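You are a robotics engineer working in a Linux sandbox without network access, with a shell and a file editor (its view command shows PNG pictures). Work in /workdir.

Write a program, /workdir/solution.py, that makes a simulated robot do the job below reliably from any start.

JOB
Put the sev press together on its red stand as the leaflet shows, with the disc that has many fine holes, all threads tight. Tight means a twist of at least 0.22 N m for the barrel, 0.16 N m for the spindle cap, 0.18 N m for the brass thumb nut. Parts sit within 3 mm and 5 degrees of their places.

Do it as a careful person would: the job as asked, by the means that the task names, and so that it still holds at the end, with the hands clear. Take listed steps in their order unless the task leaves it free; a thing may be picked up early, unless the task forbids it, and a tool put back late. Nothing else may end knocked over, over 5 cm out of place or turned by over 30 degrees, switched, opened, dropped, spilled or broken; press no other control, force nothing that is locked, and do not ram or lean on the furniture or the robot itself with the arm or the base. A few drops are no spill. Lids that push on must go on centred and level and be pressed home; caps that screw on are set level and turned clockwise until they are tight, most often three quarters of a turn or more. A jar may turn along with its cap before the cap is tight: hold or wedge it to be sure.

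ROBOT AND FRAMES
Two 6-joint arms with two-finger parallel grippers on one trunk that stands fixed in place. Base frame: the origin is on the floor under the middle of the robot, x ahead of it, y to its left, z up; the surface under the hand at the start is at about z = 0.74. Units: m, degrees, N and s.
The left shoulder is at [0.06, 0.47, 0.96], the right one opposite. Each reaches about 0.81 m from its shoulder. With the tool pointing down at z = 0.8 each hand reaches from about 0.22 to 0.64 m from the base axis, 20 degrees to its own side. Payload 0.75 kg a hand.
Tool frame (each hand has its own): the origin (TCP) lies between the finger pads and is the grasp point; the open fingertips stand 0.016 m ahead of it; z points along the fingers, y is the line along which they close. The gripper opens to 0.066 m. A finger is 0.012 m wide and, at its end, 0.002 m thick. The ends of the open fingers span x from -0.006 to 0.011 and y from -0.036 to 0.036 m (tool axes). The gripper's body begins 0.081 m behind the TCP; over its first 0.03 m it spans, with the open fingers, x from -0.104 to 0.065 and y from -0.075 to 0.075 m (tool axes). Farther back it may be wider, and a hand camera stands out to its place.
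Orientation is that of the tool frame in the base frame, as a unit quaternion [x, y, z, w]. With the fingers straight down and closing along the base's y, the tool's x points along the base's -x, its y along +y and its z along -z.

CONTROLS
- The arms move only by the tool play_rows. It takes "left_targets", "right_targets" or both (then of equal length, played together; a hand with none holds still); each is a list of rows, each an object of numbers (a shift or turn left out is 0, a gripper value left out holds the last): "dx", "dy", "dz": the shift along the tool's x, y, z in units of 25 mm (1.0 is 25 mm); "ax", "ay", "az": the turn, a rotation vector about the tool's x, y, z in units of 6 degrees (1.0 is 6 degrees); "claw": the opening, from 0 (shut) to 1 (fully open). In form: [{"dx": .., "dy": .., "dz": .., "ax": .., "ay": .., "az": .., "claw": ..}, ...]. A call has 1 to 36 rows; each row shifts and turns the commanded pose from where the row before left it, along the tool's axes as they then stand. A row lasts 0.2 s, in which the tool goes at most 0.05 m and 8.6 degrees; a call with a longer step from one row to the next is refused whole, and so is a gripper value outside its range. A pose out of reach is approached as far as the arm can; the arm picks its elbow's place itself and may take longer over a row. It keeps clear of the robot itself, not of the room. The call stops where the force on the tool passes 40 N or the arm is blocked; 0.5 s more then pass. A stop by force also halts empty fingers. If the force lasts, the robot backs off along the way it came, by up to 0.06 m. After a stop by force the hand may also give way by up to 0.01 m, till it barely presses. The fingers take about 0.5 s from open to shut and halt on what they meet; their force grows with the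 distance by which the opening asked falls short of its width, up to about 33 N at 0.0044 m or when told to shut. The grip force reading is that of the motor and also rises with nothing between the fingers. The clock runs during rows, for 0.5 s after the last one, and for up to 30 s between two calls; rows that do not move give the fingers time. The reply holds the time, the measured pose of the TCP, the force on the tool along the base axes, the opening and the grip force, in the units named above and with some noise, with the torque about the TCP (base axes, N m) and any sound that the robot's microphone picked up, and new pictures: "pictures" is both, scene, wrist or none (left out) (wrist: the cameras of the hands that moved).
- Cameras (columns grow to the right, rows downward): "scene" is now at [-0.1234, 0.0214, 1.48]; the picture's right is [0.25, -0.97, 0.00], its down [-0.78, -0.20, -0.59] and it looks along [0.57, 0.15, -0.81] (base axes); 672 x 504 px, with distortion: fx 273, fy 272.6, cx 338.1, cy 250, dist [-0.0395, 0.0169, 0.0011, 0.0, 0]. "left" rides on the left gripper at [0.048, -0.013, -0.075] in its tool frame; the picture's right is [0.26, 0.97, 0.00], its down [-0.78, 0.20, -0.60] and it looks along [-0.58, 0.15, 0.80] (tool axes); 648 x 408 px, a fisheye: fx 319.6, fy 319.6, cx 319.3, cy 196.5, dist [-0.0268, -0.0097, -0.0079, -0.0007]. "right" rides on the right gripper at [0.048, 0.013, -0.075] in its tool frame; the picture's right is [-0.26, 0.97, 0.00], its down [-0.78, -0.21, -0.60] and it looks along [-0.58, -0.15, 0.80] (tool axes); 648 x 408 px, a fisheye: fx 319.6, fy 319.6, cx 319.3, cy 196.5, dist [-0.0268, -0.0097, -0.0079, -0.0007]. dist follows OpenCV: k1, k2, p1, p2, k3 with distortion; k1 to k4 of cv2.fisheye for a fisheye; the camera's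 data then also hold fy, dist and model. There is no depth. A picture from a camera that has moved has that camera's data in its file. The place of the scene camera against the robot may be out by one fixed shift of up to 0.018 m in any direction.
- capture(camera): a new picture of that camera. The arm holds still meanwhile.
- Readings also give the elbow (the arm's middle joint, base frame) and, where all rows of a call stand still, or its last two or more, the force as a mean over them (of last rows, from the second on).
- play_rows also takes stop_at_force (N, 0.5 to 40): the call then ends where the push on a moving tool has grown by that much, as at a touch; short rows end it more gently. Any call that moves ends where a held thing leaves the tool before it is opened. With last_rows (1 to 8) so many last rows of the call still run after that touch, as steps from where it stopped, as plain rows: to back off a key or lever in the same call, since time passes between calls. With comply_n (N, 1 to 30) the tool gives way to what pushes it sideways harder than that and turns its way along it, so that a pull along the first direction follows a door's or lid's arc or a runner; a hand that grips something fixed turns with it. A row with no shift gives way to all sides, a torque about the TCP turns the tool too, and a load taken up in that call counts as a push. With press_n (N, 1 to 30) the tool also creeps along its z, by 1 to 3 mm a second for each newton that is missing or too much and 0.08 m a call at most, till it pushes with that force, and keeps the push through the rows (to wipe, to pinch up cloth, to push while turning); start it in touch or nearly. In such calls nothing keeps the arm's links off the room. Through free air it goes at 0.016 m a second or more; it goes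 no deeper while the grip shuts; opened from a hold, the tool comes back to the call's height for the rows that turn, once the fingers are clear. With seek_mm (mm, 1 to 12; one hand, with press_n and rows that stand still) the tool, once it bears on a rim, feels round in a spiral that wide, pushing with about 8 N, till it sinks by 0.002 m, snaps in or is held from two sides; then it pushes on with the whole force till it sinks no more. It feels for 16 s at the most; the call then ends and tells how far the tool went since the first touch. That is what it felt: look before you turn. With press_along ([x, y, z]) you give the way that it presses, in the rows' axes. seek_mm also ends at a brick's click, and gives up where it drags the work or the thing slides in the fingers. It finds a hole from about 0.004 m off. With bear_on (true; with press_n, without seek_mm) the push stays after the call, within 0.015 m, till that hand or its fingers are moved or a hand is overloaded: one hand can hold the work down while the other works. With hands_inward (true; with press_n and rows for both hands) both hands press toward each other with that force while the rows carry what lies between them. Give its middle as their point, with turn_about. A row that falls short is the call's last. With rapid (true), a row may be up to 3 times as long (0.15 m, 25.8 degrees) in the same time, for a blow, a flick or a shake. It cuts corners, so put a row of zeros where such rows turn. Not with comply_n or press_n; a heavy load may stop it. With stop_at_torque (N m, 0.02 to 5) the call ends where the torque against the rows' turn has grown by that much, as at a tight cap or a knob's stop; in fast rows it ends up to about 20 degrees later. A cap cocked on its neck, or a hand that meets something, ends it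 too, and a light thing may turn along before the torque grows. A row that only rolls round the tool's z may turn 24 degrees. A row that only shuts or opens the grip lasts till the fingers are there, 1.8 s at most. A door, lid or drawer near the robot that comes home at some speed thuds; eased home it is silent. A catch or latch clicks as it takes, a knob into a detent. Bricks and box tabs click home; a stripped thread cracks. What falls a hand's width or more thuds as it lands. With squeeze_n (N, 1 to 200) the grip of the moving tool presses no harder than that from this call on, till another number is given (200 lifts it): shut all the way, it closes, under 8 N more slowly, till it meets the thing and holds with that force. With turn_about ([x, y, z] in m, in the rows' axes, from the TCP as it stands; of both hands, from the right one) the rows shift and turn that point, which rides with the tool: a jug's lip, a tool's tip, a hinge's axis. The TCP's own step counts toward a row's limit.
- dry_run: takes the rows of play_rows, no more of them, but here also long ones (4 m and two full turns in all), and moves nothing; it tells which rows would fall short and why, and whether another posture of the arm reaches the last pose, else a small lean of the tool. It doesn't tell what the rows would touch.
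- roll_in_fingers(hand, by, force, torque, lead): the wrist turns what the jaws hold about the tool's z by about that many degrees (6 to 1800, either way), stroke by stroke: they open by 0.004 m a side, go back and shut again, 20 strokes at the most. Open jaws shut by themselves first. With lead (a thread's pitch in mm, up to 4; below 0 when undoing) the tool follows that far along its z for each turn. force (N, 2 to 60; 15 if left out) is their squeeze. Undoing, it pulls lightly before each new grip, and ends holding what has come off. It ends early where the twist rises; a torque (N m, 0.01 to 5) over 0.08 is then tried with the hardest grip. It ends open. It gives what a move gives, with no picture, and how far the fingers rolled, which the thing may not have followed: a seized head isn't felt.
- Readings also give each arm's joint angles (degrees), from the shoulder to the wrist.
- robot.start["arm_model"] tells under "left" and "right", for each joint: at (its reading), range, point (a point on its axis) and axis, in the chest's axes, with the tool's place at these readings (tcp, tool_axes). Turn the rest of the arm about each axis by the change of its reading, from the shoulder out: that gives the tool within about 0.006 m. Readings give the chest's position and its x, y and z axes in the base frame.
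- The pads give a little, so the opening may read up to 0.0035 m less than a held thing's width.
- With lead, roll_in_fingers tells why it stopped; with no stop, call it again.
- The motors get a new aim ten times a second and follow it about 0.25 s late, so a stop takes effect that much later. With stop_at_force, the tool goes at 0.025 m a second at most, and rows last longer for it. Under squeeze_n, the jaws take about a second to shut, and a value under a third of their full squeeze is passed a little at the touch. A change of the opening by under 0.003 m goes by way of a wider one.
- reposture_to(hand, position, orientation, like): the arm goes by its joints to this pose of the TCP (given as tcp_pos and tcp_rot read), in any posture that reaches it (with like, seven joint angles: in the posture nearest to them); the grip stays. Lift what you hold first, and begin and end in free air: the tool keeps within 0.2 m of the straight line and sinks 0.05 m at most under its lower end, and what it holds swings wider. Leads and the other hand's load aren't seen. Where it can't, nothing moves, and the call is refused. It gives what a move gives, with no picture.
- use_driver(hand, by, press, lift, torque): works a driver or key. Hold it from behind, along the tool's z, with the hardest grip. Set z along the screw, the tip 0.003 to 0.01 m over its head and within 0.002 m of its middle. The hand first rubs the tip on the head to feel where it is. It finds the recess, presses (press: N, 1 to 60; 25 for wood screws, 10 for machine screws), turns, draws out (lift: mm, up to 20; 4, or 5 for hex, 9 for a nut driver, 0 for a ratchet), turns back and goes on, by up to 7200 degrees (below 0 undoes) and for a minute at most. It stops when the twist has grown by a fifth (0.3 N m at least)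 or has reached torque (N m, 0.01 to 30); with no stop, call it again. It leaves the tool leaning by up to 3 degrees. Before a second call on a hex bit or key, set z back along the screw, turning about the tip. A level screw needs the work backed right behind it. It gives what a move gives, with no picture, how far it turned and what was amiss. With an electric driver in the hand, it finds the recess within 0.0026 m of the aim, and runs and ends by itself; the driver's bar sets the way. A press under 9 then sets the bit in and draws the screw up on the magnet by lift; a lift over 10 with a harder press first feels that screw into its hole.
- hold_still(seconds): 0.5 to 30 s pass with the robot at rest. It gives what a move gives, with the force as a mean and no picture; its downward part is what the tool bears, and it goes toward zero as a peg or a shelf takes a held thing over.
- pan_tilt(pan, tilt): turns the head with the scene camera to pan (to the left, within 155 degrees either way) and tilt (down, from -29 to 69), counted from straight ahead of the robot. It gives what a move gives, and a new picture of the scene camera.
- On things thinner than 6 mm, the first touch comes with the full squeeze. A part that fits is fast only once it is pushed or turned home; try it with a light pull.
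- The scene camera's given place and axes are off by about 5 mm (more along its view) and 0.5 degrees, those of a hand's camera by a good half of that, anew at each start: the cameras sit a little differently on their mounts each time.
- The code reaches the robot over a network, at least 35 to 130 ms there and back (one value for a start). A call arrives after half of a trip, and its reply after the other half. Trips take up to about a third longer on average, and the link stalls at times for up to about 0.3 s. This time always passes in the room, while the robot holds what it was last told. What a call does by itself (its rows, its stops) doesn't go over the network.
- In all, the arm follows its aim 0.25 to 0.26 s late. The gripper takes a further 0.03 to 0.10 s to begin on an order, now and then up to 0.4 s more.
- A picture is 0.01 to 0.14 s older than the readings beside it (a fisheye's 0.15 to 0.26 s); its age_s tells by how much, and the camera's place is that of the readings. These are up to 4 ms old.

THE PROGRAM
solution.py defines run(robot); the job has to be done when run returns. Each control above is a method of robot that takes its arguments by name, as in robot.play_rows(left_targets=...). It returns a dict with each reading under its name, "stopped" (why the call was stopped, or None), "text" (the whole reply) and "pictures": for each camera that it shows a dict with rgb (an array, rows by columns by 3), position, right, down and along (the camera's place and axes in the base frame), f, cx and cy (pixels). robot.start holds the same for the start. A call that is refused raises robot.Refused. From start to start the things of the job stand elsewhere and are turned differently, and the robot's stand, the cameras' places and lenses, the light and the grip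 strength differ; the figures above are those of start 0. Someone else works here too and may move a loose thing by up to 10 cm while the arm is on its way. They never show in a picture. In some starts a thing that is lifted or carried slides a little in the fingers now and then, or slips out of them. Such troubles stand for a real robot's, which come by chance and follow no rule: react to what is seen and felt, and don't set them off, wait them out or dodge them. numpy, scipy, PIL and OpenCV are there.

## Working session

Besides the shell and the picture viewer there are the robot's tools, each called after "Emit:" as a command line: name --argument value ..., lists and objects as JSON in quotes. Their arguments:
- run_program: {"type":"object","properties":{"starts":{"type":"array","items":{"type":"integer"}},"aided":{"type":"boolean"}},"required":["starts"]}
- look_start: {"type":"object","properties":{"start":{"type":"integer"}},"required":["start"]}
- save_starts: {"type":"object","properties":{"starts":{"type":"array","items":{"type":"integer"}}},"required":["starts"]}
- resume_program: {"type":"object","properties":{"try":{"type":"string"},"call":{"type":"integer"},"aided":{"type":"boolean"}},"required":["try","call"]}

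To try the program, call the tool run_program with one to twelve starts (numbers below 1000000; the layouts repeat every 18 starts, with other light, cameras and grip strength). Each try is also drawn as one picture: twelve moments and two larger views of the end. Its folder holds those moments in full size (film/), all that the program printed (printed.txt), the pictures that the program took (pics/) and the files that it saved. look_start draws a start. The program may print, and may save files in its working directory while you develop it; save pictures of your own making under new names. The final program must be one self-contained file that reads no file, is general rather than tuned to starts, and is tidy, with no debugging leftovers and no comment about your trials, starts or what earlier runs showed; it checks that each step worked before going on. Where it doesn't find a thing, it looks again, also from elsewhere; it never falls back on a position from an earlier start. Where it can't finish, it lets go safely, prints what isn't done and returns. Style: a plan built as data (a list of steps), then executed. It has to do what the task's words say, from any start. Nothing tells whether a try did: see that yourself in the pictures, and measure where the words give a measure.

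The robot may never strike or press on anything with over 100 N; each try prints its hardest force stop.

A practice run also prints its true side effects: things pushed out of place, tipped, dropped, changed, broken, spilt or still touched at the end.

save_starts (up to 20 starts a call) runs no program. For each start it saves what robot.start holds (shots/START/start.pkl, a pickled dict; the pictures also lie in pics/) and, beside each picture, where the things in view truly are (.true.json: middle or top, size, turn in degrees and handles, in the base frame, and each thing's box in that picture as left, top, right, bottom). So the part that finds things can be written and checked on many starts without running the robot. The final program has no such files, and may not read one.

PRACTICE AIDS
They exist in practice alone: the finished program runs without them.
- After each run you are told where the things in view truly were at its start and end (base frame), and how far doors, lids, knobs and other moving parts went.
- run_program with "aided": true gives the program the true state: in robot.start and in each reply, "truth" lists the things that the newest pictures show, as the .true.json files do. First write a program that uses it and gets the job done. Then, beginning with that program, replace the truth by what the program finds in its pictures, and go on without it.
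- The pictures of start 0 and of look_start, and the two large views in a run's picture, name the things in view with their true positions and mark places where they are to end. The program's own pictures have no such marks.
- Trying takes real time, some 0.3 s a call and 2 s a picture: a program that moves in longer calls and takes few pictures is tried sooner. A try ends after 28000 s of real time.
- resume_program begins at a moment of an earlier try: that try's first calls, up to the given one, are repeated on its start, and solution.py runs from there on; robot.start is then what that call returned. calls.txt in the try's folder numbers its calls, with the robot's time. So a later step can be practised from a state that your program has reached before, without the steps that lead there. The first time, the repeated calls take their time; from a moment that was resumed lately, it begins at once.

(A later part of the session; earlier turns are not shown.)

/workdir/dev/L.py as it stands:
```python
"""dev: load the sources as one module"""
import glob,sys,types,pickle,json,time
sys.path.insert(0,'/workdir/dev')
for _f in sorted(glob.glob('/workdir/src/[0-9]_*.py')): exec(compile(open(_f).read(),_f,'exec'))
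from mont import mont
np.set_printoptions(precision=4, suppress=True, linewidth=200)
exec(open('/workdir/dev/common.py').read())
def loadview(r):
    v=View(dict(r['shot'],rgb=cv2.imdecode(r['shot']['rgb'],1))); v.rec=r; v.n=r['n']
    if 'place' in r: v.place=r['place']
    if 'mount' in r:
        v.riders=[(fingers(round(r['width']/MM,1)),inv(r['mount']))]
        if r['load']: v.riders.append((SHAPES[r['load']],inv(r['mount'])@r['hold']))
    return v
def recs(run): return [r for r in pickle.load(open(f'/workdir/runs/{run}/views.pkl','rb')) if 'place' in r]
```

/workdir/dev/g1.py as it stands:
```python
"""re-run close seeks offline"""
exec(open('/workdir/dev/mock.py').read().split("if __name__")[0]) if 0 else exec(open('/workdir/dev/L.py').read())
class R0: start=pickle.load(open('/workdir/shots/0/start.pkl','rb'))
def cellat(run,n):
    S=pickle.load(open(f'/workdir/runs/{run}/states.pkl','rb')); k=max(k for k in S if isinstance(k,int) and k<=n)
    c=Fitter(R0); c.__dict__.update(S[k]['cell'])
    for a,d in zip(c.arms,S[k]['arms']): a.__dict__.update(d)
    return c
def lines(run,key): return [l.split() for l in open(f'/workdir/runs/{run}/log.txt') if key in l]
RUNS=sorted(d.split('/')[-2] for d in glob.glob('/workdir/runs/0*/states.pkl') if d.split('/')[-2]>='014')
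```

```bash
cd /workdir && cat src/6_handling.py
```

```text
# ---------------------------------------------------------------- picking up and setting down

PINCH = shift(0.0028, 0, 0.0126)
TIP = shift(0.004, 0, 0.0156)
TOUCH = 12.0
TILTS = range(-40, 41, 10)


@dataclass
class Grip:
    """A way to take a part: its pose in the hand, the kind of that hold, and the openings."""
    arm: Arm
    name: str
    hold: np.ndarray
    kind: tuple
    width: float
    opening: float
    effort: float

    def tool(self, pose):
        return pose @ inv(self.hold)


def stretch(arm, tools):
    """For one pose of the tool or many: 0 while the arm is at ease, 1 at the end of its reach."""
    share = norm((tools @ np.r_[arm.chain.wrist, 1])[..., :3] - arm.chain.shoulder, axis=-1) / arm.chain.length
    return np.maximum(0, (share - 0.86) / (0.978 - 0.86)) ** 2


def pinches(name, pose):
    """The point, the directions of shutting and the width for taking the part as it lies."""
    part, axis = PARTS[name], pose[:3, 2]
    point = moved(pose, np.array(part.pinch) * MM)
    if lean(pose) > 25:
        point[2] = max(point[2], moved(pose, corners(name))[:, 2].min() + 9 * MM)
    if 25 < lean(pose) < 155 and part.thick:
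        return middle(name, pose) + (part.width / 2 - 6) * MM * Z, [axis, -axis], part.thick * MM
    if 25 < lean(pose) < 155:
        return point, [np.cross(axis, Z), np.cross(Z, axis)], part.width * MM
    return point, [(pose @ turn(Z, yaw))[:3, 1] for yaw in part.closings or range(0, 360, 15)], part.width * MM


def holds(name, pose, tilts=TILTS, cants=(0,), ends=(0,)):
    """The kind and the hold of each way to take the part as it lies.

    The hand tilts about the line of shutting and cants across it; it can take the handle by its ends, -1 and 1.
    Holds of one kind serve alike at the press.
    """
    point, directions, width = pinches(name, pose)
    finger_points = hand_points(round(width / MM))[:-len(PALM_POINTS)]
    for (index, across), tilt, cant, end in product(enumerate(directions), tilts, cants, ends):
        level = turn(Z, heading(across) - 90) @ turn(X, 90 - angle(across, Z) + cant)
        tool = shift(*point + end * 44 * MM * pose[:3, 0]) @ level @ turn(Y, tilt) @ DOWN @ inv(PINCH)
        depth = moved(pose, corners(name))[:, 2].min() - moved(tool, finger_points)[:, 2].min()
        tool = shift(z=np.clip(depth + 0.4 * MM, 0, 4 * MM)) @ tool
        yield (tilt, index * (PARTS[name].alike == 360)), inv(tool) @ pose


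def tallness(name):
    """How far the hand must draw back to be clear of the part."""
    return 0.045 + extent(name)[1][2] - PARTS[name].pinch[2] * MM


class Handler(Finder):
    """Picks parts up and sets them down."""

    def effort(self, arm, tool, opening, name):
        """How awkward it is to have the hand at this pose round the part, and to draw it back from there."""
        if stretch(arm, tool) > 1 or not arm.can_lift(tool, PARTS[name].mass):
            return np.inf
        postures = [arm.chain.posture(tool @ shift(z=-back)) for back in (0, 0.03)]
        if any(joints is None or self.room(arm, joints, opening, [name]) < 0 for joints in postures):
            return np.inf
        beside_press = self.distance(moved(tool, PALM_POINTS), self.mounted, 0.03)
        if beside_press < 8 * MM:
            return np.inf
        cramped = max(0, 1 - self.room(arm, postures[0], opening + 6 * MM, [name]) / (3 * MM)) + 0.03 / beside_press - 1
        return stretch(arm, tool) + cramped + 0.4 * (postures[0][5] / np.pi) ** 2 + (lean(tool @ DOWN) / 45) ** 2

    def margin(self, tool, name, width):
        """By how many mm the fingers open wider than the part, to go down the middle of the gaps beside it."""
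        def free(margin):
            return self.clearance(moved(tool, hand_points(round(width / MM) + margin)), [name]) > 0

        return max([10, *takewhile(free, range(8, 29, 4))]) / 2

    def grips(self, arm, name, pose, *ways):
        """The possible grips of the part at this pose, the easiest first."""
        width, found = pinches(name, pose)[2], []
        for kind, hold in holds(name, pose, *ways):
            tool, palm = pose @ inv(hold), moved(inv(hold), PALM_POINTS)
            above = tool @ shift(z=-tallness(name))
            if (min(solid.distance(palm).min() for solid in SHAPES[name]) > 10 * MM
                    and stretch(arm, above) < 0.95 and arm.chain.posture(above) is not None):
                margin = self.margin(tool, name, width)
                opening = min(OPEN, width + margin * MM)
                effort = self.effort(arm, tool, opening, name) + (14 - margin) / 10
                found += [Grip(arm, name, hold, kind, width, opening, effort)] if effort < np.inf else []
        return sorted(found, key=lambda grip: grip.effort)

    def pick(self, grip):
        arm, name = grip.arm, grip.name
        self.hover(grip)
        self.confirm(name, arm.look())
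        arm.slide(grip.tool(self.places[name]) @ shift(z=-min(0.035, tallness(name) - 0.03)), rest=2)
        self.confirm(name, arm.look())
        self.take(grip)
        arm.slide(shift(z=0.03) @ arm.pose(), rest=2)
        self.check_load(arm)

    def hover(self, grip):
        self.park(self.other(grip.arm))
        self.travel(grip.arm, grip.tool(self.places[grip.name]) @ shift(z=-tallness(grip.name)))

    def take(self, grip):
        """Lowers the fingers round the part, a little to one side if they land on something, and shuts them."""
        arm, name = grip.arm, grip.name
        aim = shift(z=-1.5 * MM * (name == "disc")) @ grip.tool(self.places[name])
        arm.grip(grip.opening)
        for aside in (0, 2, -2):
            tool = aim @ shift(y=aside * MM)
            arm.settle(tool @ shift(z=(inv(tool) @ arm.pose())[2, 3] - 2 * abs(aside) * MM), MM, 4)
            left = self.advance(arm, tool, -tool[:3, 2], (16, 11, 7, 4, 1))
            if left < (4 if arm.push() > TOUCH else 6):
                if arm.push() < TOUCH:
                    arm.settle(tool, 0.8 * MM, 3)
                self.shut_on(arm, name, grip.width, grip.hold)
                return
        raise Trouble(f"the fingers met something before they were round the {name}")

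    def shut_on(self, arm, name, width, hold):
        """Shuts the fingers, which centre the part and square it up to the hold that was meant."""
        arm.grip(0)
        if abs(arm.reading("width") + MM - width) > 3.5 * MM:
            arm.grip(width + 12 * MM)
            raise Trouble(f"the fingers missed the {name}")
        arm.load, arm.width = name, arm.reading("width")
        arm.hold = nudged(hold, between(hold, inv(arm.pose()) @ self.places.pop(name)) * (1, 0, 1, 0, 1, 0))

    def advance(self, arm, tool, back, distances):
        """Nears the pose from the side that back points to, by way of the distances (mm), till the hand touches.

        Returns the distance that is left.
        """
        def left():
            return between(tool, arm.pose())[:3] @ back / MM

        for distance in distances:
            if distance < left() + 1:
                move = arm.slide if left() - distance > 8 else arm.creep
                if move(shift(*(back * distance * MM)) @ tool) or arm.push() > TOUCH:
                    break
        return left()

    def withdraw(self, arm, distance):
        arm.slide(arm.pose() @ shift(z=-distance))
        arm.grip(OPEN)

    def feel_load(self, arm):
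        """Tells by the opening whether the part has slipped: right out, or to where the fingers caught it again."""
        name = arm.load
        if name and arm.reading("width") < arm.width - 4 * MM:
            arm.load, arm.width, pose = None, arm.reading("width"), arm.pose() @ arm.hold
            if arm.width > 3 * MM:
                sunk = [shift(z=-depth) @ pose for depth in np.arange(0, extent(name)[1][2], 3 * MM)]
                found = search([arm.look()], SHAPES[name], sunk, 6 * MM, 2 * MM, LOOSE)
                arm.load, arm.hold = name, inv(arm.pose()) @ found.pose
                raise Trouble(f"the {name} slid far in the fingers")
            spot = middle(name, pose)
            self.places[name] = shift(*spot[:2], self.floors(spot[None])[0])
            raise Trouble(f"the {name} slipped out of the fingers")

    def check_load(self, arm):
        """Sees whether the part is still in the fingers, and how it sits there."""
        self.feel_load(arm)
        view, shape = arm.look(), SHAPES[arm.load]
        place, view.place = view.place, arm.mount
        others = [(other, inv(arm.pose()) @ at) for other, at in self.around(arm.load, arm.pose() @ arm.hold)]

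        def fitted(start, leeway, reaches):
            return sighting([view], shape, fit([view], shape, start, leeway, reaches, others), others)

        found = steady = fitted(arm.hold, np.r_[1.2 * MM, 0.6 * MM, 0.3 * MM, 0.1 * DEG, 0.1 * DEG, 2 * DEG], WIDE[2:])
        down, lopsided = -arm.pose()[2, :3], abs(arm.hold[0, 3]) > 0.03 and arm.load in ("pan", "handle")
        leeway = np.r_[0.5 * MM, 0.3 * MM, 3 * MM, 0.1 * DEG, (8 if lopsided else 0.1) * DEG, 0.5 * DEG]
        for slide, droop in product((0, 3 * MM, 6 * MM), (0, 15, 30) if lopsided else (0,)):
            sag = PINCH @ turn(Y, -np.copysign(droop, arm.hold[0, 3])) @ inv(PINCH) @ shift(*slide * down)
            slid = fitted(sag @ arm.hold, leeway, WIDE)
            sunk = between(arm.hold, slid.pose)[:3] @ down
            if sunk > MM and slid.share > max(found.share, steady.share + 0.12) and slid.seen > steady.seen:
                found = slid
        arm.hold, view.place, view.riders[-1] = found.pose, place, (shape, inv(arm.mount) @ found.pose)
        if found.share < PARTS[arm.load].shows - 0.25:
            raise Trouble(f"the {arm.load} sits askew in the fingers")
        return view

    def release(self, arm, gap=14 * MM):
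        self.places[arm.load], arm.load = arm.pose() @ arm.hold, None
        arm.grip(arm.reading("width") + gap)

    def before_stand(self, points):
        """How far the points are from the place that the pan needs on its way in."""
        return norm((points - moved(self.places["stand"], -0.13 * Y))[..., :2], axis=-1)

    def free_spots(self, name):
        """Level places among the things on the table, each with a cost for being hemmed in."""
        feet = np.vstack([moved(pose, corners(other))[:, :2] for other, pose in self.places.items()])
        spots = np.array(list(product(np.arange(0.24, 0.56, 0.015), np.arange(-0.21, 0.6, 0.015), [1])))
        spots = spots[(spots @ ConvexHull(feet).equations.T).max(1) < -10 * MM]
        if "pan" not in (name, *self.mounted):
            spots = spots[self.before_stand(spots) > 0.12]
        spots[:, 2] = self.floors(spots)
        loose = PARTS.keys() & self.places.keys() - {name}
        for spot in spots[spots[:, 2] < TABLE + 5 * MM]:
            column = spot + np.outer((0.02, 0.1, 0.2), Z)
            if self.clearance(spot[None] + 0.025 * Z, [name]) > 0.023:
                yield spot, 0.05 / self.distance(column, loose, 0.09) + 0.2 / self.distance(column, ["stand", *self.mounted], 0.15)

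    def fits_at(self, name, goal):
        outline = moved(goal, part_points(name))
        wider = np.vstack([outline + (x, y, 3 * MM) for x, y in product((-0.009, 0.009), repeat=2)])
        rims = [moved(pose, SHAPES[other][0].edges(Z, 4 * MM)[0]) for other, pose in self.places.items() if "tray" in other]
        rims = [moved(inv(goal), rim[rim[:, 2] > TABLE + 5 * MM]) for rim in rims]
        return (self.clearance(wider, [name]) > 2 * MM
                and all(solid.distance(rim).min() > 8 * MM for rim in rims for solid in SHAPES[name]))

    def layings(self, grip, pose, spots):
        """Poses, with their costs, in which the gripped part could be laid down, as nearly upright as it gets."""
        name, tool = grip.name, grip.tool(pose)
        kinds, next_holds = zip(*holds(name, np.eye(4)))
        next_tools, next_tilts = inv(np.array(next_holds)), np.abs(kinds)[:, 0]
        axis = np.cross(pose[:3, 2], Z) + 1e-9 * X if lean(pose) < 155 else -np.copysign(1, grip.kind[0]) * tool[:3, 1]
        for rest in [0] + [rest for rest in (15, 30, 50, 70, 90) if rest < lean(pose) - 35]:
            tipped = frame((turn(axis / norm(axis), lean(pose) - rest) @ pose)[:3, :3], 0)
            tipped = shift(*-middle(name, tipped)[:2], -moved(tipped, corners(name))[:, 2].min()) @ tipped
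            drop = max(0, MM - moved(grip.tool(tipped), hand_points(round(grip.opening / MM) + 4))[:, 2].min())
            if drop < 4 * MM:
                for (spot, hemmed), yaw in product(spots, range(0, 360, 30)):
                    goal = shift(*spot + drop * Z) @ turn(Z, yaw) @ tipped
                    tool = grip.tool(goal)
                    away = wrapped(heading(tool[:3, 1]) - 90 - heading(spot - grip.arm.chain.shoulder))
                    cost = np.min(stretch(self.worker, goal @ next_tools) + next_tilts / 12) + stretch(grip.arm, tool)
                    yield cost + hemmed + grip.effort + rest / 8 + drop / (4 * MM) + 0.4 * (away / 180) ** 2, grip, goal
                return

    def can_lay(self, grip, goal):
        arm, above = grip.arm, shift(z=0.04) @ grip.tool(goal)
        return (stretch(arm, above) < 0.9 and arm.chain.posture(above) is not None and self.fits_at(grip.name, goal)
                and self.effort(arm, grip.tool(goal), grip.opening + 4 * MM, grip.name) < np.inf)

    def best_laying(self, grips, pose):
        """The grip and the resting pose, if any, that leave the part upright and best within the working arm's reach."""
        spots = list(self.free_spots(grips[0].name)) if grips else []
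        offers = sorted((offer for grip in grips for offer in self.layings(grip, pose, spots)), key=lambda offer: offer[0])
        tried = []
        for cost, grip, goal in offers:
            if all(norm(between(goal, other) / slack(40, 40, 40, 40)) > 1 for *_, other in tried) and self.can_lay(grip, goal):
                next_grips = self.grips(self.worker, grip.name, goal, (-40, -20, -10, 0, 10, 20, 40))
                effort = min([one.effort for one in next_grips] + [9 * (lean(goal) < 1)])
                tried.append((cost + 2 * effort, grip, goal))
                if effort < 0.8 or len(tried) == 8:
                    break
        return min(tried, key=lambda offer: offer[0], default=(np.inf, None, None))[1:]

    def lay_down(self, arm, goal):
        name = arm.load
        self.travel(arm, shift(z=0.03) @ goal @ inv(arm.hold))
        with suppress(Trouble):
            self.check_load(arm)
        if arm.load:
            self.advance(arm, goal @ inv(arm.hold), Z, (12, 5, 2, 0, -1.5))
            self.release(arm)
            self.places[name] = goal
        self.withdraw(arm, tallness(name))

    def move_nearer(self, name):
        """Stands the part up, if it has fallen, and lays it where the working hand can take it well."""
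        for ways in ([], [(-15, 0, 15), (-1, 0, 1) if name == "handle" else (0,)]):
            easiest = {}
            for arm in self.arms:
                for grip in self.grips(arm, name, self.places[name], (-46, *TILTS, 46), *ways):
                    easiest.setdefault((arm, grip.kind, round(grip.hold[0, 2]), round(grip.hold[1, 2])), grip)
            grip, goal = self.best_laying(list(easiest.values()), self.places[name])
            if grip:
                self.pick(grip)
                self.lay_down(grip.arm, goal)
                return
        raise Trouble(f"the {name} lies where no hand can move it from")

    def fetch(self, name, effort_at_press):
        """Gets the part into a hand that reaches the press with it, in a grip that suits its place there."""
        kinds = dict(holds(name, np.eye(4)))
        for self.worker in self.arms:
            later = {kind: effort_at_press(hold) for kind, hold in kinds.items()}
            if min(later.values()) < np.inf:
                break
        else:
            raise Trouble(f"no hand gets the {name} to its place")
        for bearable in (1.6, 3.5, 9, 9):
            self.locate(name)
            grips = self.grips(self.worker, name, self.places[name]) if lean(self.places[name]) < 20 else []
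            grip = min(grips, key=lambda one: one.effort + later[one.kind], default=None)
            if grip and grip.effort + later[grip.kind] < min(later.values()) + bearable:
                self.pick(grip)
                return self.worker
            self.move_nearer(name)
        raise Trouble(f"the {name} can't be taken so that it goes into the press")

    def let_go(self, arm):
        """After a trouble: lays down what the hand holds, and clears the hand."""
        with suppress(Trouble):
            self.feel_load(arm)
        if arm.load and arm.load not in self.turned:
            grip = Grip(arm, arm.load, arm.hold, (0, 0), arm.width, min(OPEN, arm.width + 12 * MM), 0)
            grip, goal = self.best_laying([grip], arm.pose() @ arm.hold)
            with suppress(Trouble):
                if grip:
                    self.lay_down(arm, goal)
            self.feel_load(arm)
            self.advance(arm, arm.pose(), Z, range(-5, -300, -5) if arm.load else ())
        if arm.load:
            self.release(arm)
            self.withdraw(arm, 0.1)
        elif self.room(arm, arm.joints()) < 0.03:
            self.withdraw(arm, 0.05)
        else:
            arm.grip(OPEN)
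```

```bash
cd /workdir && cat src/3_arm.py
```

```text
# ---------------------------------------------------------------- arms

class Trouble(Exception):
    """A step did not work out."""


JOINTS = [0, 1, 3, 4, 5, 6]
OPEN = 0.066
WRIST_FRICTION = 0.05


class Chain:
    """Kinematics of one arm."""

    def __init__(self, model, chest):
        self.home = np.radians(model["at"])[JOINTS]
        self.low, self.high = (np.radians(model["range"])[JOINTS] + (5 * DEG, -5 * DEG)).T
        self.low[2], self.low[4] = 24 * DEG, 24 * DEG  # keeps off the stretched elbow and the straight wrist
        self.points = moved(chest, np.array(model["point"])[JOINTS])
        axes = np.array(model["axis"])[JOINTS] @ chest[:3, :3].T
        self.axes = axes / norm(axes, axis=1)[:, None]
        self.tool = chest @ frame(Rotation.from_matrix(np.transpose(model["tool_axes"])).as_matrix(), model["tcp"])
        self.shoulder = self.points[1]
        self.length = norm(self.points[2] - self.points[1]) + norm(self.points[4] - self.points[2])
        self.reach = self.length * np.cos(self.low[2] / 2)
        self.wrist = moved(inv(self.tool), self.points[4])

    def links(self, joints):
        """The tool's pose, and the axis of each joint with a point on it."""
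        pose, axes, points = np.eye(4), [], []
        for axis, point, change in zip(self.axes, self.points, joints - self.home):
            axes.append(pose[:3, :3] @ axis)
            points.append(moved(pose, point))
            rotation = cv2.Rodrigues(axis * change)[0]
            pose = pose @ frame(rotation, point - rotation @ point)
        return pose @ self.tool, np.array(axes), np.array(points)

    def pose(self, joints):
        return self.links(joints)[0]

    def joints(self, goal, joints):
        """The joint angles near the given ones that bring the tool to the goal, or closest to it."""
        for _ in range(25):
            pose, axes, points = self.links(joints)
            error = between(pose, goal)
            if np.abs(error).max() < 1e-6:
                break
            slopes = np.c_[np.cross(axes, pose[:3, 3] - points), axes]
            step = np.linalg.solve(slopes @ slopes.T + 1e-6 * np.eye(6), slopes @ error)
            joints = joints + step * min(1, 0.5 / np.abs(step).max())
            joints[2] = max(joints[2], 14 * DEG)
        return joints

    def within_reach(self, goal):
        """The goal, leant about the fingertips toward the shoulder if the arm is too short for it."""
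        for _ in range(120):
            if norm(moved(goal, self.wrist) - self.shoulder) > self.reach - MM:
                axis = np.cross(goal[:3, 2], goal[:3, 3] - self.shoulder)
                goal = nudged(goal, np.r_[0, 0, 0, axis / norm(axis) * DEG / 2])
        return goal

    def posture(self, goal):
        """The elbow-up joint angles for the goal; None if it is out of reach."""
        way = moved(goal, self.wrist) - self.shoulder
        if norm(way) > self.reach:
            return None
        roll = wrapped(heading(goal[:3, 1]) - 90 - heading(way))
        joints = self.joints(goal, np.radians([-heading(way), 20, 80, 0, 80, roll]))
        joints[5] = wrapped(joints[5], 2 * np.pi)
        inside = np.all((self.low < joints) & (joints < self.high))
        return joints if inside and norm(between(self.pose(joints), goal)) < 1e-4 else None


class Arm:
    """One arm with its gripper and camera. Its poses are true ones, not those that the motors read."""

    def __init__(self, robot, readings, side):
        self.robot, self.readings, self.side = robot, readings, side
        self.sign = 1 if side == "left" else -1
        chest = frame(np.transpose(readings["chest axes"]), readings["chest position"])
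        self.chain = Chain(readings["arm_model"][side], chest)
        self.mount = self.read_mount = inv(self.read_pose()) @ View(readings["pictures"][side]).place
        self.pictures = 1
        self.offsets = np.zeros(6)
        self.lead = np.zeros(6)
        self.load, self.hold, self.width = None, None, 0

    def reading(self, name):
        return self.readings[f"{self.side}_{name}"]

    def read_pose(self):
        return frame(Rotation.from_quat(self.reading("tcp_rot")).as_matrix(), self.reading("tcp_pos"))

    def joints(self):
        return self.chain.joints(self.read_pose(), np.radians(self.reading("joint angles"))[JOINTS]) + self.offsets

    def pose(self):
        return self.chain.pose(self.joints())

    def fingers(self):
        return fingers(round(self.reading("width") / MM, 1))

    def look(self):
        view = View(self.robot.capture(camera=self.side)["pictures"][self.side])
        self.pictures += 1
        change = between(self.read_mount, inv(self.read_pose()) @ view.read_place)
        self.read_mount = nudged(self.read_mount, change / self.pictures)
        view.arm, view.joints = self, self.joints()
        view.riders = [(self.fingers(), inv(self.mount))]
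        if self.load:
            view.riders.append((SHAPES[self.load], inv(self.mount) @ self.hold))
        return self.placed(view)

    def placed(self, view):
        """Gives the view its true place, as far as the arm is calibrated."""
        view.joints = self.chain.joints(view.read_place @ inv(self.read_mount), view.joints)
        view.place = self.chain.pose(view.joints + self.offsets) @ self.mount
        return view

    def find_mount(self):
        """Tells from the outline of the fingers how the camera sits on the hand."""
        view = self.look()
        view.place, view.riders = np.eye(4), []
        leeway = np.r_[[3 * MM] * 3, [0.15 * DEG] * 3]
        self.mount = inv(fit([view], self.fingers(), inv(self.mount), leeway, (30, 20, 10, 6, 3, 2)))

    def play(self, rows, **options):
        """Plays the rows; tells why they were stopped, if they were."""
        for first in range(0, len(rows), 36):
            self.readings.update(self.robot.play_rows(**{f"{self.side}_targets": rows[first:first + 36]}, **options))
            if self.readings["stopped"]:
                break
        return self.readings["stopped"]

    def friction(self, joints):
        """By how much each motor's aim must lead its joint to move it backward and forward."""
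        stretch = norm((self.chain.links(joints)[2][4] - self.chain.shoulder)[:2])
        back = np.array([0.15, np.interp(stretch, (0.25, 0.58), (0.7, 2.2)), 0.45, 0.2, 0.25, 0.2])
        return -back * DEG, np.array([0.15, 0.5, 0.45, 0.2, 0.25, 0.2]) * DEG

    def follow(self, path, rest=0, **options):
        """Goes through a list of joint angles, with the aim leading by the friction of each joint."""
        start = last = self.joints()
        aims, way = [start + self.lead], np.zeros(6)
        for joints in path:
            back, forward = self.friction(joints)
            way = np.where(np.abs(joints - last) > 0.02 * DEG, np.sign(joints - last), way)
            wanted = np.where(way > 0, forward, np.where(way < 0, back, np.clip(self.lead, back / 3, forward / 3)))
            aims.append(joints + wanted)
            last = joints
        poses = [self.chain.pose(aim - self.offsets) for aim in aims]
        rows = [row for a, b in zip(poses, poses[1:]) for row in rows_between(a, b)]
        stopped = self.play(rows + [{"dx": 0.0}] * rest, **options)
        short = last - self.joints()
        # Half of a small shortfall is put down to friction, so that the next aim makes up for it.
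        self.lead = np.zeros(6) if stopped else wanted + np.clip(short / 2, -0.3 * DEG, 0.3 * DEG)
        return stopped

    def creep(self, goal, **options):
        """One small move, made with no more joints than it needs: each that moves adds its scatter."""
        joints = self.joints()
        pose, axes, points = self.chain.links(joints)
        scale = slack(0.3, 0.8, 0.4, 0.4)
        slopes, error = (np.c_[np.cross(axes, pose[:3, 3] - points), axes] / scale).T, between(pose, goal) / scale
        options_by_cost = []
        for used in product((0, 1), repeat=6):
            step = np.linalg.lstsq(slopes * used, error, rcond=1e-9)[0] * used
            scatter = np.where(step * self.lead > 0, 0.05, 0.1) * DEG * used
            options_by_cost.append((norm(slopes @ step - error) ** 2 + norm(slopes * scatter) ** 2, step))
        return self.follow([joints + min(options_by_cost, key=lambda pair: pair[0])[1]], **options)

    def trace(self, poses, **options):
        path = [self.joints()]
        for pose in poses:
            path.append(self.chain.joints(self.chain.within_reach(pose), path[-1]))
        if np.abs(np.diff(path, axis=0)).max() > 30 * DEG:
            raise Trouble(f"the {self.side} arm can't follow the way")
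        return self.follow(path[1:], **options)

    def slide(self, goal, pace=0.015, **options):
        """Goes straight to the goal, by the pace in each row."""
        start = self.pose()
        step = between(start, goal)
        count = int(max(norm(step[:3]) / pace, norm(step[3:]) / (6 * DEG))) + 1
        return self.trace([nudged(start, step * (k + 1) / count) for k in range(count)], **options)

    def swing(self, start, goal):
        """Joint angles on the way from one posture to another, eased at both ends."""
        count = int(np.max(np.abs(goal - start) / np.radians([3, 3, 4, 5, 5, 6]))) + 2
        return [start + (goal - start) * (1 - np.cos(np.pi * k / count)) / 2 for k in range(1, count + 1)]

    def settle(self, goal, tolerance, tries=8):
        """Corrects until the fingertips are within the tolerance sideways and twice that in height."""
        for _ in range(tries):
            error = between(self.pose(), goal)
            if norm(error[:3] * (1, 1, 0.5)) < tolerance and norm(error[3:]) < 1.0 * DEG:
                return True
            self.creep(goal)
        return False

    def push(self):
        """The upward force on the hand, reckoned about the shoulder to leave out the elbow's friction."""
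        _, axes, points = self.chain.links(self.joints())
        lever = np.cross(axes[1], points[4] - points[1])
        return lever @ self.reading("contact_force") / lever[2]

    def torque(self):
        """The torque with which the hand turns its load clockwise about the plumb line."""
        along = self.read_pose()[:3, 2]
        return (along @ self.reading("torque") + WRIST_FRICTION) / along[2]

    def can_lift(self, tool, mass):
        """Whether the shoulder is strong enough to raise the arm from this pose with this load."""
        wrist, tip = norm((moved(tool, np.array([self.chain.wrist, 0 * Z])) - self.chain.shoulder)[:, :2], axis=1)
        return 0.85 * wrist + (0.15 + 0.35 * mass) * tip < 0.635

    def grip(self, opening):
        self.play([{"claw": float(np.clip(opening / OPEN, 0, 1))}, {"dx": 0.0}])


def rows_between(a, b):
    """Rows for play_rows that take the aim from pose a to pose b."""
    step = between(np.eye(4), inv(a) @ b)
    if norm(step[:3]) > 0.048 or norm(step[3:]) > 8.4 * DEG:
        middle = nudged(a, between(a, b) / 2)
        return rows_between(a, middle) + rows_between(middle, b)
    values = np.r_[step[:3] / 0.025, step[3:] / (6 * DEG)]
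    return [dict(zip(("dx", "dy", "dz", "ax", "ay", "az"), values.tolist()))]
```

```bash
cd /workdir && cat src/5_finding.py
```

```text
# ---------------------------------------------------------------- finding the parts

FIRM, LEVEL, LOOSE = slack(0.5, 0.3, 0.05, 0.2), slack(5, 1.5, 0.1, 15), slack(5, 8, 8, 15)
WIDE = (18, 12, 8, 5, 3, 2)
SURE, LIKELY = 0.5, 0.36
MANY = 16
POST = 14 * MM
DISC_FACE = grid(0.024, MM / 2).reshape(97, 97, 3)
HANDLE_UNDERSIDE = MM * np.array([(x, y, 3.2 * (abs(x) < 35)) for x, y in product(range(-57, 58), range(-8, 9, 4))])
SURVEY = {"right": [(0.35, -0.03), (0.55, -0.08), (0.45, -0.17), (0.55, -0.3), (0.42, -0.35), (0.33, -0.2)],
          "left": [(0.42, 0.52), (0.35, 0.32), (0.5, 0.32), (0.5, 0.08), (0.33, 0.08)]}
TILES = [np.array([x, y, TABLE]) for x in (0.28, 0.4, 0.52, 0.63) for y in np.arange(-0.36, 0.65, 0.12)]


def middle(name, pose):
    return moved(pose, np.mean(extent(name), axis=0))


def rests(name, leans):
    """The poses in which the part can lie at these leans, with its middle over the origin."""
    for tip in leans:
        pose = turn(X, tip)
        pose = shift(*-middle(name, pose)[:2], -moved(pose, corners(name))[:, 2].min()) @ pose
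        period = PARTS[name].alike or (360 if tip % 180 else 1)
        yield from (turn(Z, yaw) @ pose for yaw in range(0, period, 6 if name == "handle" else 15))
    if name in DISCS:
        yield shift(z=POST)


def best_views(views, points, least=0.05):
    rated = sorted(((view.sight(points), view) for view in views), key=lambda pair: -pair[0])
    return [view for sight, view in rated[:3] if sight > least]


def credit(found):
    """The evidence for a sighting, with the benefit of the doubt for an upright part."""
    return found.evidence + 5 * (lean(found.pose) < 20) - 100 * (found.share < 0.3)


def with_handle(views, pose):
    """The pan's pose, turned to where its handle shows."""
    return best_turn(best_views(views, moved(pose, part_points("pan"))), SHAPES["pan"], PAN_HANDLE, pose, range(360))


def dots(view, pose):
    """A map of the small dark dots that the view shows on a disc at this pose."""
    face = sample(view.rgb, view.project(moved(pose, DISC_FACE + 2 * MM * Z))).sum(2)
    dips = (1 - face / cv2.morphologyEx(face + 1, cv2.MORPH_CLOSE, np.ones((11, 11)))) * (norm(DISC_FACE, axis=2) < 0.02)
    return (dips > max(0.04, 0.4 * dips.max())).astype(np.uint8)


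def holes(views, pose):
    """How many holes the disc shows in the view that shows most."""
    useful = best_views(views, moved(pose, part_points("disc")))
    return max((cv2.connectedComponents(dots(view, pose))[0] - 1 for view in useful), default=0)


def plane_of_holes(views, seat):
    """The pose, in this seat or over it, at which two views agree best on where the disc's holes are."""
    def agreement(pose):
        one, other = (cv2.GaussianBlur(255 * dots(view, pose), (0, 0), 1) for view in (views[0], views[-1]))
        return cv2.matchTemplate(one, other[3:-3, 3:-3], cv2.TM_CCOEFF_NORMED).max() + 0.15 * (pose is seat)

    aslant = [seat @ shift(z=rise * MM) @ turn(Z, yaw) @ turn(X, tip)
              for yaw, tip, rise in product(range(0, 360, 15), range(14, 64, 7), (1, 4.5, 8))]
    return max([seat, shift(z=12 * MM) @ seat, *aslant], key=agreement)


class Finder(Cell):
    """Keeps track of where the parts and the press are."""

    def floors(self, points):
        """The height of the table, tray or press under each point."""
        fixed = [(SHAPES[name], pose) for name, pose in self.places.items() if name not in PARTS or name in self.mounted]
        points = points * (1, 1, 0) + TABLE * Z
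        eye = points.mean(0) + 8 * Z
        return TABLE + 8 * np.maximum(0, 1 - cast(fixed, eye, points)[0] / norm(points - eye, axis=1))

    def around(self, name, pose):
        """The shapes that may hide some of the named thing."""
        reach = 0.12 + norm(extent(name)[1][:2])
        return [(SHAPES[other], place) for other, place in self.places.items()
                if other != name and "tray" not in other and norm(between(pose, place)[:2]) < reach]

    def appraise(self, name, views, pose):
        """Fits the thing in each view by itself, since their places don't agree to the millimetre."""
        shape, others = SHAPES[name], self.around(name, pose)
        found = [sighting([view], shape, fit([view], shape, pose, LEVEL, others=others), others)
                 for view in best_views(views, moved(pose, part_points(name)))]
        best = max(found, key=lambda one: one.evidence, default=Sighting(pose))
        return Sighting(best.pose, sum(one.due for one in found), sum(one.seen for one in found))

    def seek(self, name, views, tiles, leans, radius=0.06):
        """The best sighting of the part round the given spots, where no other loose part is known to be."""
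        rated, step = [], 5 * MM if radius > 0.03 else 2.5 * MM
        for tile in tiles:
            shifts = grid(radius, step)
            for other in self.places.keys() & PARTS.keys() - {name, *self.mounted}:
                away = norm((tile + shifts - self.places[other][:3, 3])[:, :2], axis=1)
                shifts = shifts[away > extent(other)[1][1] + extent(name)[1][1] - 8 * MM]
            if "leaflet" in self.places:
                x, y, _ = moved(inv(self.places["leaflet"]), tile + shifts).T
                shifts = shifts[(y < extent("leaflet")[0][1]) | (np.abs(x) > extent("leaflet")[1][0])]
            useful = best_views(views, tile + shifts) if len(shifts) else []
            if useful:
                shifts[:, 2] = self.floors(tile + shifts) - TABLE
                poses = [shift(*tile[:2], TABLE) @ rest for rest in rests(name, leans)]
                rated += peaks(useful, SHAPES[name], poses, shifts, step)
        poses = [pose for tip in leans for pose in likeliest([p for p in rated if abs(lean(p[1]) - tip) < 1], 5)]
        poses += [self.places[name]] if name in self.places else []
        found = sorted((self.appraise(name, views, pose) for pose in poses), key=credit)[-2:]
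        if name == "pan":
            found = [self.appraise(name, views, with_handle(views, one.pose)) for one in found]
        if name == "handle":
            found = [self.propped(views, self.propped(views, one)) for one in found]
        best = max(found, key=credit, default=Sighting(np.eye(4)))
        askew = [rival for one in found if best.share < 0.8 for rival in self.leaning(name, views, one.pose)]
        return max([best, *(rival for rival in askew if rival.share > best.share + 0.07)], key=credit)

    def propped(self, views, found):
        """The handle's sighting, raised and tipped so that it rests on the rails or the rim under it, if it shows so."""
        pose, under = found.pose, moved(found.pose, HANDLE_UNDERSIDE)
        lacking = self.floors(under) - under[:, 2]
        rise, tip = min(((lacking + tip * HANDLE_UNDERSIDE[:, 0]).max(), tip) for tip in np.radians(range(-15, 16)))
        rested = self.appraise("handle", views, nudged(pose, np.r_[rise * Z, tip * pose[:3, 1]]))
        return rested if lean(pose) < 20 and rested.share > found.share - 0.1 else found

    def leaning(self, name, views, pose):
        """Sightings of the part near this pose in which it leans on something."""
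        useful = best_views(views, moved(pose, part_points(name)))
        along, across = pose[:3, 0], np.cross(Z, pose[:3, 0])
        tips = (4 * across, 8 * across) if name == "handle" else (12 * along, 12 * across)
        for tip in (0 * Z, *tips, *np.negative(tips)) if len(useful) > 1 else ():
            start = nudged(pose, np.r_[4 * MM * tip.any() * Z, tip * DEG])
            tilted = fit(useful, SHAPES[name], start, LOOSE, WIDE, self.around(name, pose))
            if name == "handle":  # its flanks are too dark to tell how it is rolled
                tilted = tilted @ turn(X, wrapped(heading(tilted[2, 1:3]), 90))
            if lean(tilted) > (2 if name in ("pan", "handle") else 6):
                yield self.appraise(name, views, tilted)

    def survey(self):
        """Seeks the parts that are missing all over the table, from new sides till all are found."""
        for bearing in (0, 35, -35):
            if PARTS.keys() <= self.places.keys():
                return
            views = []
            for arm in (self.right, self.left):
                views += [self.view_from(arm, np.r_[spot, TABLE], bearing, 25, 0.3, 0) for spot in SURVEY[arm.side]]
            views = [view for view in views if view]
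            self.review(views)
            for name in PARTS:
                if name not in self.places:
                    found = self.seek(name, views, TILES, (0,))
                    if found.share < PARTS[name].shows + 0.05:
                        found = max(found, self.seek(name, views, TILES, PARTS[name].falls), key=credit)
                    if found.share > PARTS[name].shows - (0.12 if bearing else 0.04):
                        self.places[name] = found.pose
            loose = [name for name in DISCS if name in self.places and name not in self.mounted]
            self.places.update(zip(loose, sorted(map(self.places.get, loose), key=lambda pose: -holes(views, pose))))

    def close_views(self, point, slant, distance, arm=None, count=2, screens=()):
        """Pictures of the point from different sides, which change from one time to the next."""
        arm = arm or min(self.arms, key=lambda one: norm(point - one.chain.shoulder) - 0.04 * one.sign)
        views, swerve = [], next(self.swerves)
        for lower, roll, bearing in product((0, 10, 20, -20), (0, 160, -160), (-38, 38, 0, -76, 76)):
            view = self.view_from(arm, point, bearing + swerve, abs(slant + lower), distance, roll, screens)
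            views += [view] if view else []
            if len(views) == count:
                break
        return views

    def locate(self, name):
        """Makes sure from close by where and how the part lies; seeks farther if it has gone."""
        leans = (0, *PARTS[name].falls)
        for _ in range(4):
            self.survey()
            if name not in self.places:
                break
            spot = middle(name, self.places[name])
            distance = 0.15 + norm(extent(name)[1] - extent(name)[0]) / 2
            screens = [other for other in ["stand", *self.mounted] if self.distance(spot[None], [other], 1) > 0.02]
            views = self.close_views(spot, 30, distance, screens=screens)
            self.review(views, [name])
            found = self.seek(name, views, [spot], leans, 0.03)
            enough = PARTS[name].shows - 0.06 * (norm((middle(name, found.pose) - spot)[:2]) < 6 * MM)
            if name == "disc":
                enough = LIKELY if holes(views, found.pose) > MANY else 1
            if found.share > enough:
                self.places[name] = found.pose
                return
            found = self.seek(name, views, spot + grid(0.12, 0.12), leans)
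            if found.share > PARTS[name].shows - 0.1 and norm(middle(name, found.pose) - spot) > 5 * MM:
                self.places[name] = found.pose
            else:
                del self.places[name]
        raise Trouble(f"the {name} is not to be found")

    def confirm(self, name, view):
        """Corrects the part's place by a last look from where the hand is about to take it."""
        pose = self.places[name]
        poses = [spun(pose, yaw) for yaw in (range(-12, 13, 3) if PARTS[name].alike else [0])]
        found = search([view], SHAPES[name], poses, 12 * MM, 1.5 * MM, LEVEL, others=self.around(name, pose))
        if found.share < max(0.31, PARTS[name].shows - 0.16):
            raise Trouble(f"the {name} is no longer where it was")
        self.places[name] = found.pose

    def review(self, views, without=()):
        """Follows the things that these views show well, in case they have been moved."""
        for name in self.places.keys() - {"leaflet", *self.mounted, *without}:
            pose = self.places[name]
            useful = best_views(views, moved(pose, part_points(name)), 0.25)
            found = self.appraise(name, useful, pose)
            if useful and found.share < SURE:
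                yaws = [*range(-24, 25, 6), *[90] * ("tray" in name)]
                found = search(useful, SHAPES[name], [spun(pose, yaw) for yaw in yaws],
                               0.03 if name in DISCS else 0.11, 5 * MM, LEVEL, others=self.around(name, pose))
                found = self.appraise(name, useful, found.pose)
                if found.share > SURE + 0.1 and found.evidence > 15:
                    self.put_down(name, found.pose)
            elif useful and name != "stand":
                self.put_down(name, found.pose)

    def put_down(self, name, seen):
        """Notes that the thing has slid and turned to where it is seen, with all that is mounted on it."""
        pose = self.places[name]
        change = nudged(pose, between(pose, seen) * (1, 1, 0, 0, 0, 1)) @ inv(pose)
        for each in [name, *self.mounted] if name == "stand" else [name]:
            self.places[each] = change @ self.places[each]

    def press(self, origin):
        """The shape of the stand with all that is mounted on it, about this origin."""
        return [solid.moved(inv(origin) @ self.places[name]) for name in ["stand", *self.mounted]
                if name not in ("disc", "piston") for solid in SHAPES[name]]

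    def find_press(self, views, height, others=(), widely=True):
        """Corrects the place of the press so that it is truest at this height; returns how far it was off."""
        centre = self.places["stand"] @ shift(z=height)
        shape = self.press(centre)
        found = sighting(views, shape, fit(views, shape, centre, FIRM, others=others), others)
        searches = [(12 * MM, [0]), (0.11, range(-32, 33, 8))] if widely else []
        for radius, yaws in searches:
            if found.share < 0.7:
                poses = [centre @ turn(Z, yaw) for yaw in yaws]
                rival = search(views, shape, poses, radius, radius / 22, slack(5, 0.5, 0.05, 5), others=others)
                if rival.share > max(SURE, found.share + 0.1) and rival.evidence > max(found.evidence, 0) + 20:
                    found = rival
        if found.share > LIKELY:
            self.put_down("stand", found.pose)
        elif widely and found.due > 40:
            raise Trouble("the press is no longer where it was")
        return norm(between(centre, self.places["stand"])[:2])

    def locate_press(self):
        """Looks at the press from two sides with an empty hand."""
        height = max(moved(self.places[name], corners(name))[:, 2].max() for name in ["stand", *self.mounted]) - TABLE
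        self.find_press(self.close_views(moved(self.places["stand"], height / 2 * Z), 35, 0.25, self.left), height)
```

```bash
cd /workdir && cat dev/mock.py dev/lg.sh; cat /tmp/t2.py; cat dev/hook.py | head -80; ls runs | tail -12; ls runs/021_start85
```

```text
"""offline planning check with true layouts"""
exec(open('/workdir/dev/L.py').read())
class R: Refused=RuntimeError
def cell(s):
    r=R(); r.start=pickle.load(open(f'/workdir/shots/{s}/start.pkl','rb')); c=Fitter(r); T=[]
    for f in glob.glob(f'/workdir/shots/{s}/pics/*.true.json'):
        t=json.load(open(f)); T+=t if isinstance(t,list) else t['things']
    for run in glob.glob(f'/workdir/runs/011_start{s+18}'): T+=recs(run.split('/')[-1])[-3]['truth']
    for k in SHAPES:
        j={'spare disc':'slit','other spare disc':'star'}.get(k,k); p=tpose(T,j)
        if p is not None:
            t=[t for t in T if t['name']==NAMES[j]][0]
            if t['tilt']>45: p=p@next(rests(k,[180 if t['tilt']>150 else 90]))
            elif t['tilt']: p[2,3]=t['centre'][2]-.007
            c.places[k]=p
    return c
if __name__=='__main__':
  for s in map(int,sys.argv[1:]):
    c=cell(s); out=[]; t0=time.process_time()
    def pick(g): out.append(f'{g.arm.side[0].upper()}{g.kind[0]}/{g.effort:.1f}'); g.arm.load,g.arm.hold=g.name,g.hold; c.places.pop(g.name)
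    def lay(a,goal): c.places[a.load]=goal if not 1<lean(goal)<80 else shift(*middle(a.load,goal)[:2],c.floors(goal[None,:3,3])[0])@turn(Z,heading(goal[:3,0])); out.append('>(%.2f,%.2f,l%.0f)'%(*goal[:2,3],lean(goal))); a.load=None
    c.pick=pick; c.lay_down=lay; c.locate=lambda n:None
    for st in PLAN[:8]:
        out.append('| '+st.part)
        f={'pan':lambda h:c.way_in(st,h),'ring':lambda h:c.from_above(st,h,range(0,360,60)),'handle':lambda h:c.from_above(st,h,range(0,360,90))}.get(st.part,(lambda h:c.stroke(st,h)) if st.twist else (lambda h:c.from_above(st,h,range(0,360,20))))
        try:
            c.fetch(st.part,lambda h:f(h)[0]); r=f(c.worker.hold); out.append('=%.1f'%r[0]+(' %.0f'%r[2] if st.twist else ' w%.0f,%.0f'%(r[1][0][0,3]*1e3,heading(r[1][0][:3,0])) if st.part=='pan' else ''))
        except Trouble as e: out.append('FAIL '+str(e))
        c.worker.load=None; c.places[st.part]=c.seat(st); c.mounted.append(st.part)
    print(s,'%.0fs'%(time.process_time()-t0),'' if 'leaflet' in c.places else 'noleaf',' '.join(out).replace('0.','.'),flush=True)
#!/bin/bash
# lg.sh run lo hi [width]
awk -v a=$2 -v b=$3 '$1+0>=a && $1+0<=b' /workdir/runs/$1/log.txt | sed 's/ 740.0 / /; s/ l0.0)/)/g; s/\.0\([] ]\)/\1/g; s/False //; s/^\([0-9]*\) [0-9]*s /\1 /; s/-0 /0 /g; s/ 0\./ ./g; s/-0\./-./g; s/stopped in row//' | cut -c1-${4:-140}
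exec(open('/workdir/dev/g1.py').read())
run=sys.argv[1]; lo,hi=int(sys.argv[2]),int(sys.argv[3])
c=cellat(run,lo)
for n,k,a,o in pickle.load(open(f'/workdir/runs/{run}/calls.pkl','rb')):
    if lo<=n<=hi and k=='play_rows':
        c.readings.update(o)
        arm=c.left if 'left_targets' in a else c.right
        rows=a[arm.side+'_targets']
        P=arm.pose()
        print(n,arm.side,len(rows),(moved(P,TIP[:3,3])*1000).round(1),'F',o[arm.side+'_contact_force'],'P %.1f'%arm.push(),'w',o[arm.side+'_width'],'J',o[arm.side+'_joint angles'],(o['stopped'] or '')[:30])
import builtins,pickle,time,traceback,os
np.set_printoptions(precision=4, suppress=True, linewidth=200)
cv2.setNumThreads(1)
import ctypes
    for _n in ('openblas_set_num_threads','scipy_openblas_set_num_threads64_','scipy_openblas_set_num_threads','openblas_set_num_threads64_'):
        try: getattr(ctypes.CDLL(_l),_n)(1)
        except Exception: pass
class Spy:
    def __init__(s,r):
        s._r=r; s.start=r.start; s.Refused=r.Refused; s.n=0; s.truth={t['name']:t for t in r.start.get('truth',[])}; s.calls=[]; s.t=0
    def __getattr__(s,k):
        f=getattr(s._r,k)
        def g(**a):
            s.n+=1; t0=time.time(); o=f(**a); REAL[k]=REAL.get(k,0)+np.array([1,time.time()-t0])
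            for t in o.get('truth') or []: s.truth[t['name']]=t
            s.t=o.get('time_s',s.t)
            s.calls.append((s.n,k,a,{k:v for k,v in o.items() if k not in('pictures',)}))
            if o.get('stopped'): log('  stopped:',o['stopped'])
            for key in o:
                if key not in s.start and key not in('taken','stopped','text','truth') and 'mean force' not in key and 'allow' not in key and 'stop' not in key: log('  +',key,o[key])
            return o
        return g
SPY=None; REAL={}; VIEWS=[]; T0=time.time()
def log(*a):
    with open('log.txt','a') as f: builtins.print('%d %.0fs'%(SPY.n,SPY.t),*a,file=f)
def tp(k): return tpose(list(SPY.truth.values()),k)
_vi=View.__init__
def _init(s,shot):
    _vi(s,shot); s.rec=dict(shot=dict(shot,rgb=cv2.imencode('.png',shot['rgb'])[1]),n=SPY.n if SPY else 0,truth=list(SPY.truth.values()) if SPY else None); VIEWS.append(s.rec)
View.__init__=_init
_pl=Arm.placed
def _placed(s,v):
    _pl(s,v); v.rec.update(place=v.place,side=s.side,mount=s.mount)
    if 'width' not in v.rec: v.rec.update(width=s.reading('width'),load=s.load,hold=s.hold)
    return v
Arm.placed=_placed
_ov=Cell.overview
def _overview(s,*a,**k):
    v=_ov(s,*a,**k); v.rec.update(place=v.place,side='scene'); return v
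Cell.overview=_overview
def state(c): return dict(arms=[{k:v for k,v in a.__dict__.items() if k not in('robot','readings','chain')} for a in c.arms],model=c.readings['arm_model'],cell={k:v for k,v in c.__dict__.items() if k not in('robot','readings','arms','left','right','worker','swerves')})
STATES={}
def mark(c,tag):
    STATES[tag]=STATES[SPY.n]=pickle.loads(pickle.dumps(state(c))); log('MARK',tag)
def restore(robot,path,tag,cls):
    st=pickle.load(open(f'/workdir/runs/{path}/states.pkl','rb'))[tag]
    robot.start=dict(robot.start); robot.start.update(robot.hold_still(seconds=0.5)); robot.start['arm_model']=st['model']
    robot.start['pictures']=pickle.load(open('/workdir/shots/0/start.pkl','rb'))['pictures']
    c=cls(robot); c.__dict__.update(st['cell'])
    for a,d in zip(c.arms,st['arms']): a.__dict__.update(d)
    return c
def devrun(body):
    def run(robot):
        global SPY
        SPY=Spy(robot)
        try: body(SPY)
        except Exception: log(traceback.format_exc()); builtins.print(traceback.format_exc()[-300:])
        log('END cpu %.0f real %.0f'%(time.process_time(),time.time()-T0),{k:v.round().tolist() for k,v in REAL.items()})
        pickle.dump(VIEWS,open('views.pkl','wb')); pickle.dump(STATES,open('states.pkl','wb')); pickle.dump(SPY.calls,open('calls.pkl','wb'))
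    return run
021_start54
021_start55
021_start64
021_start71
021_start75
021_start84
021_start85
022_start55
fake12
fake2
fake4
fake5
calls.pkl
calls.txt
film
film.png
log.txt
pics
printed.txt
solution.py
states.pkl
views.pkl
```

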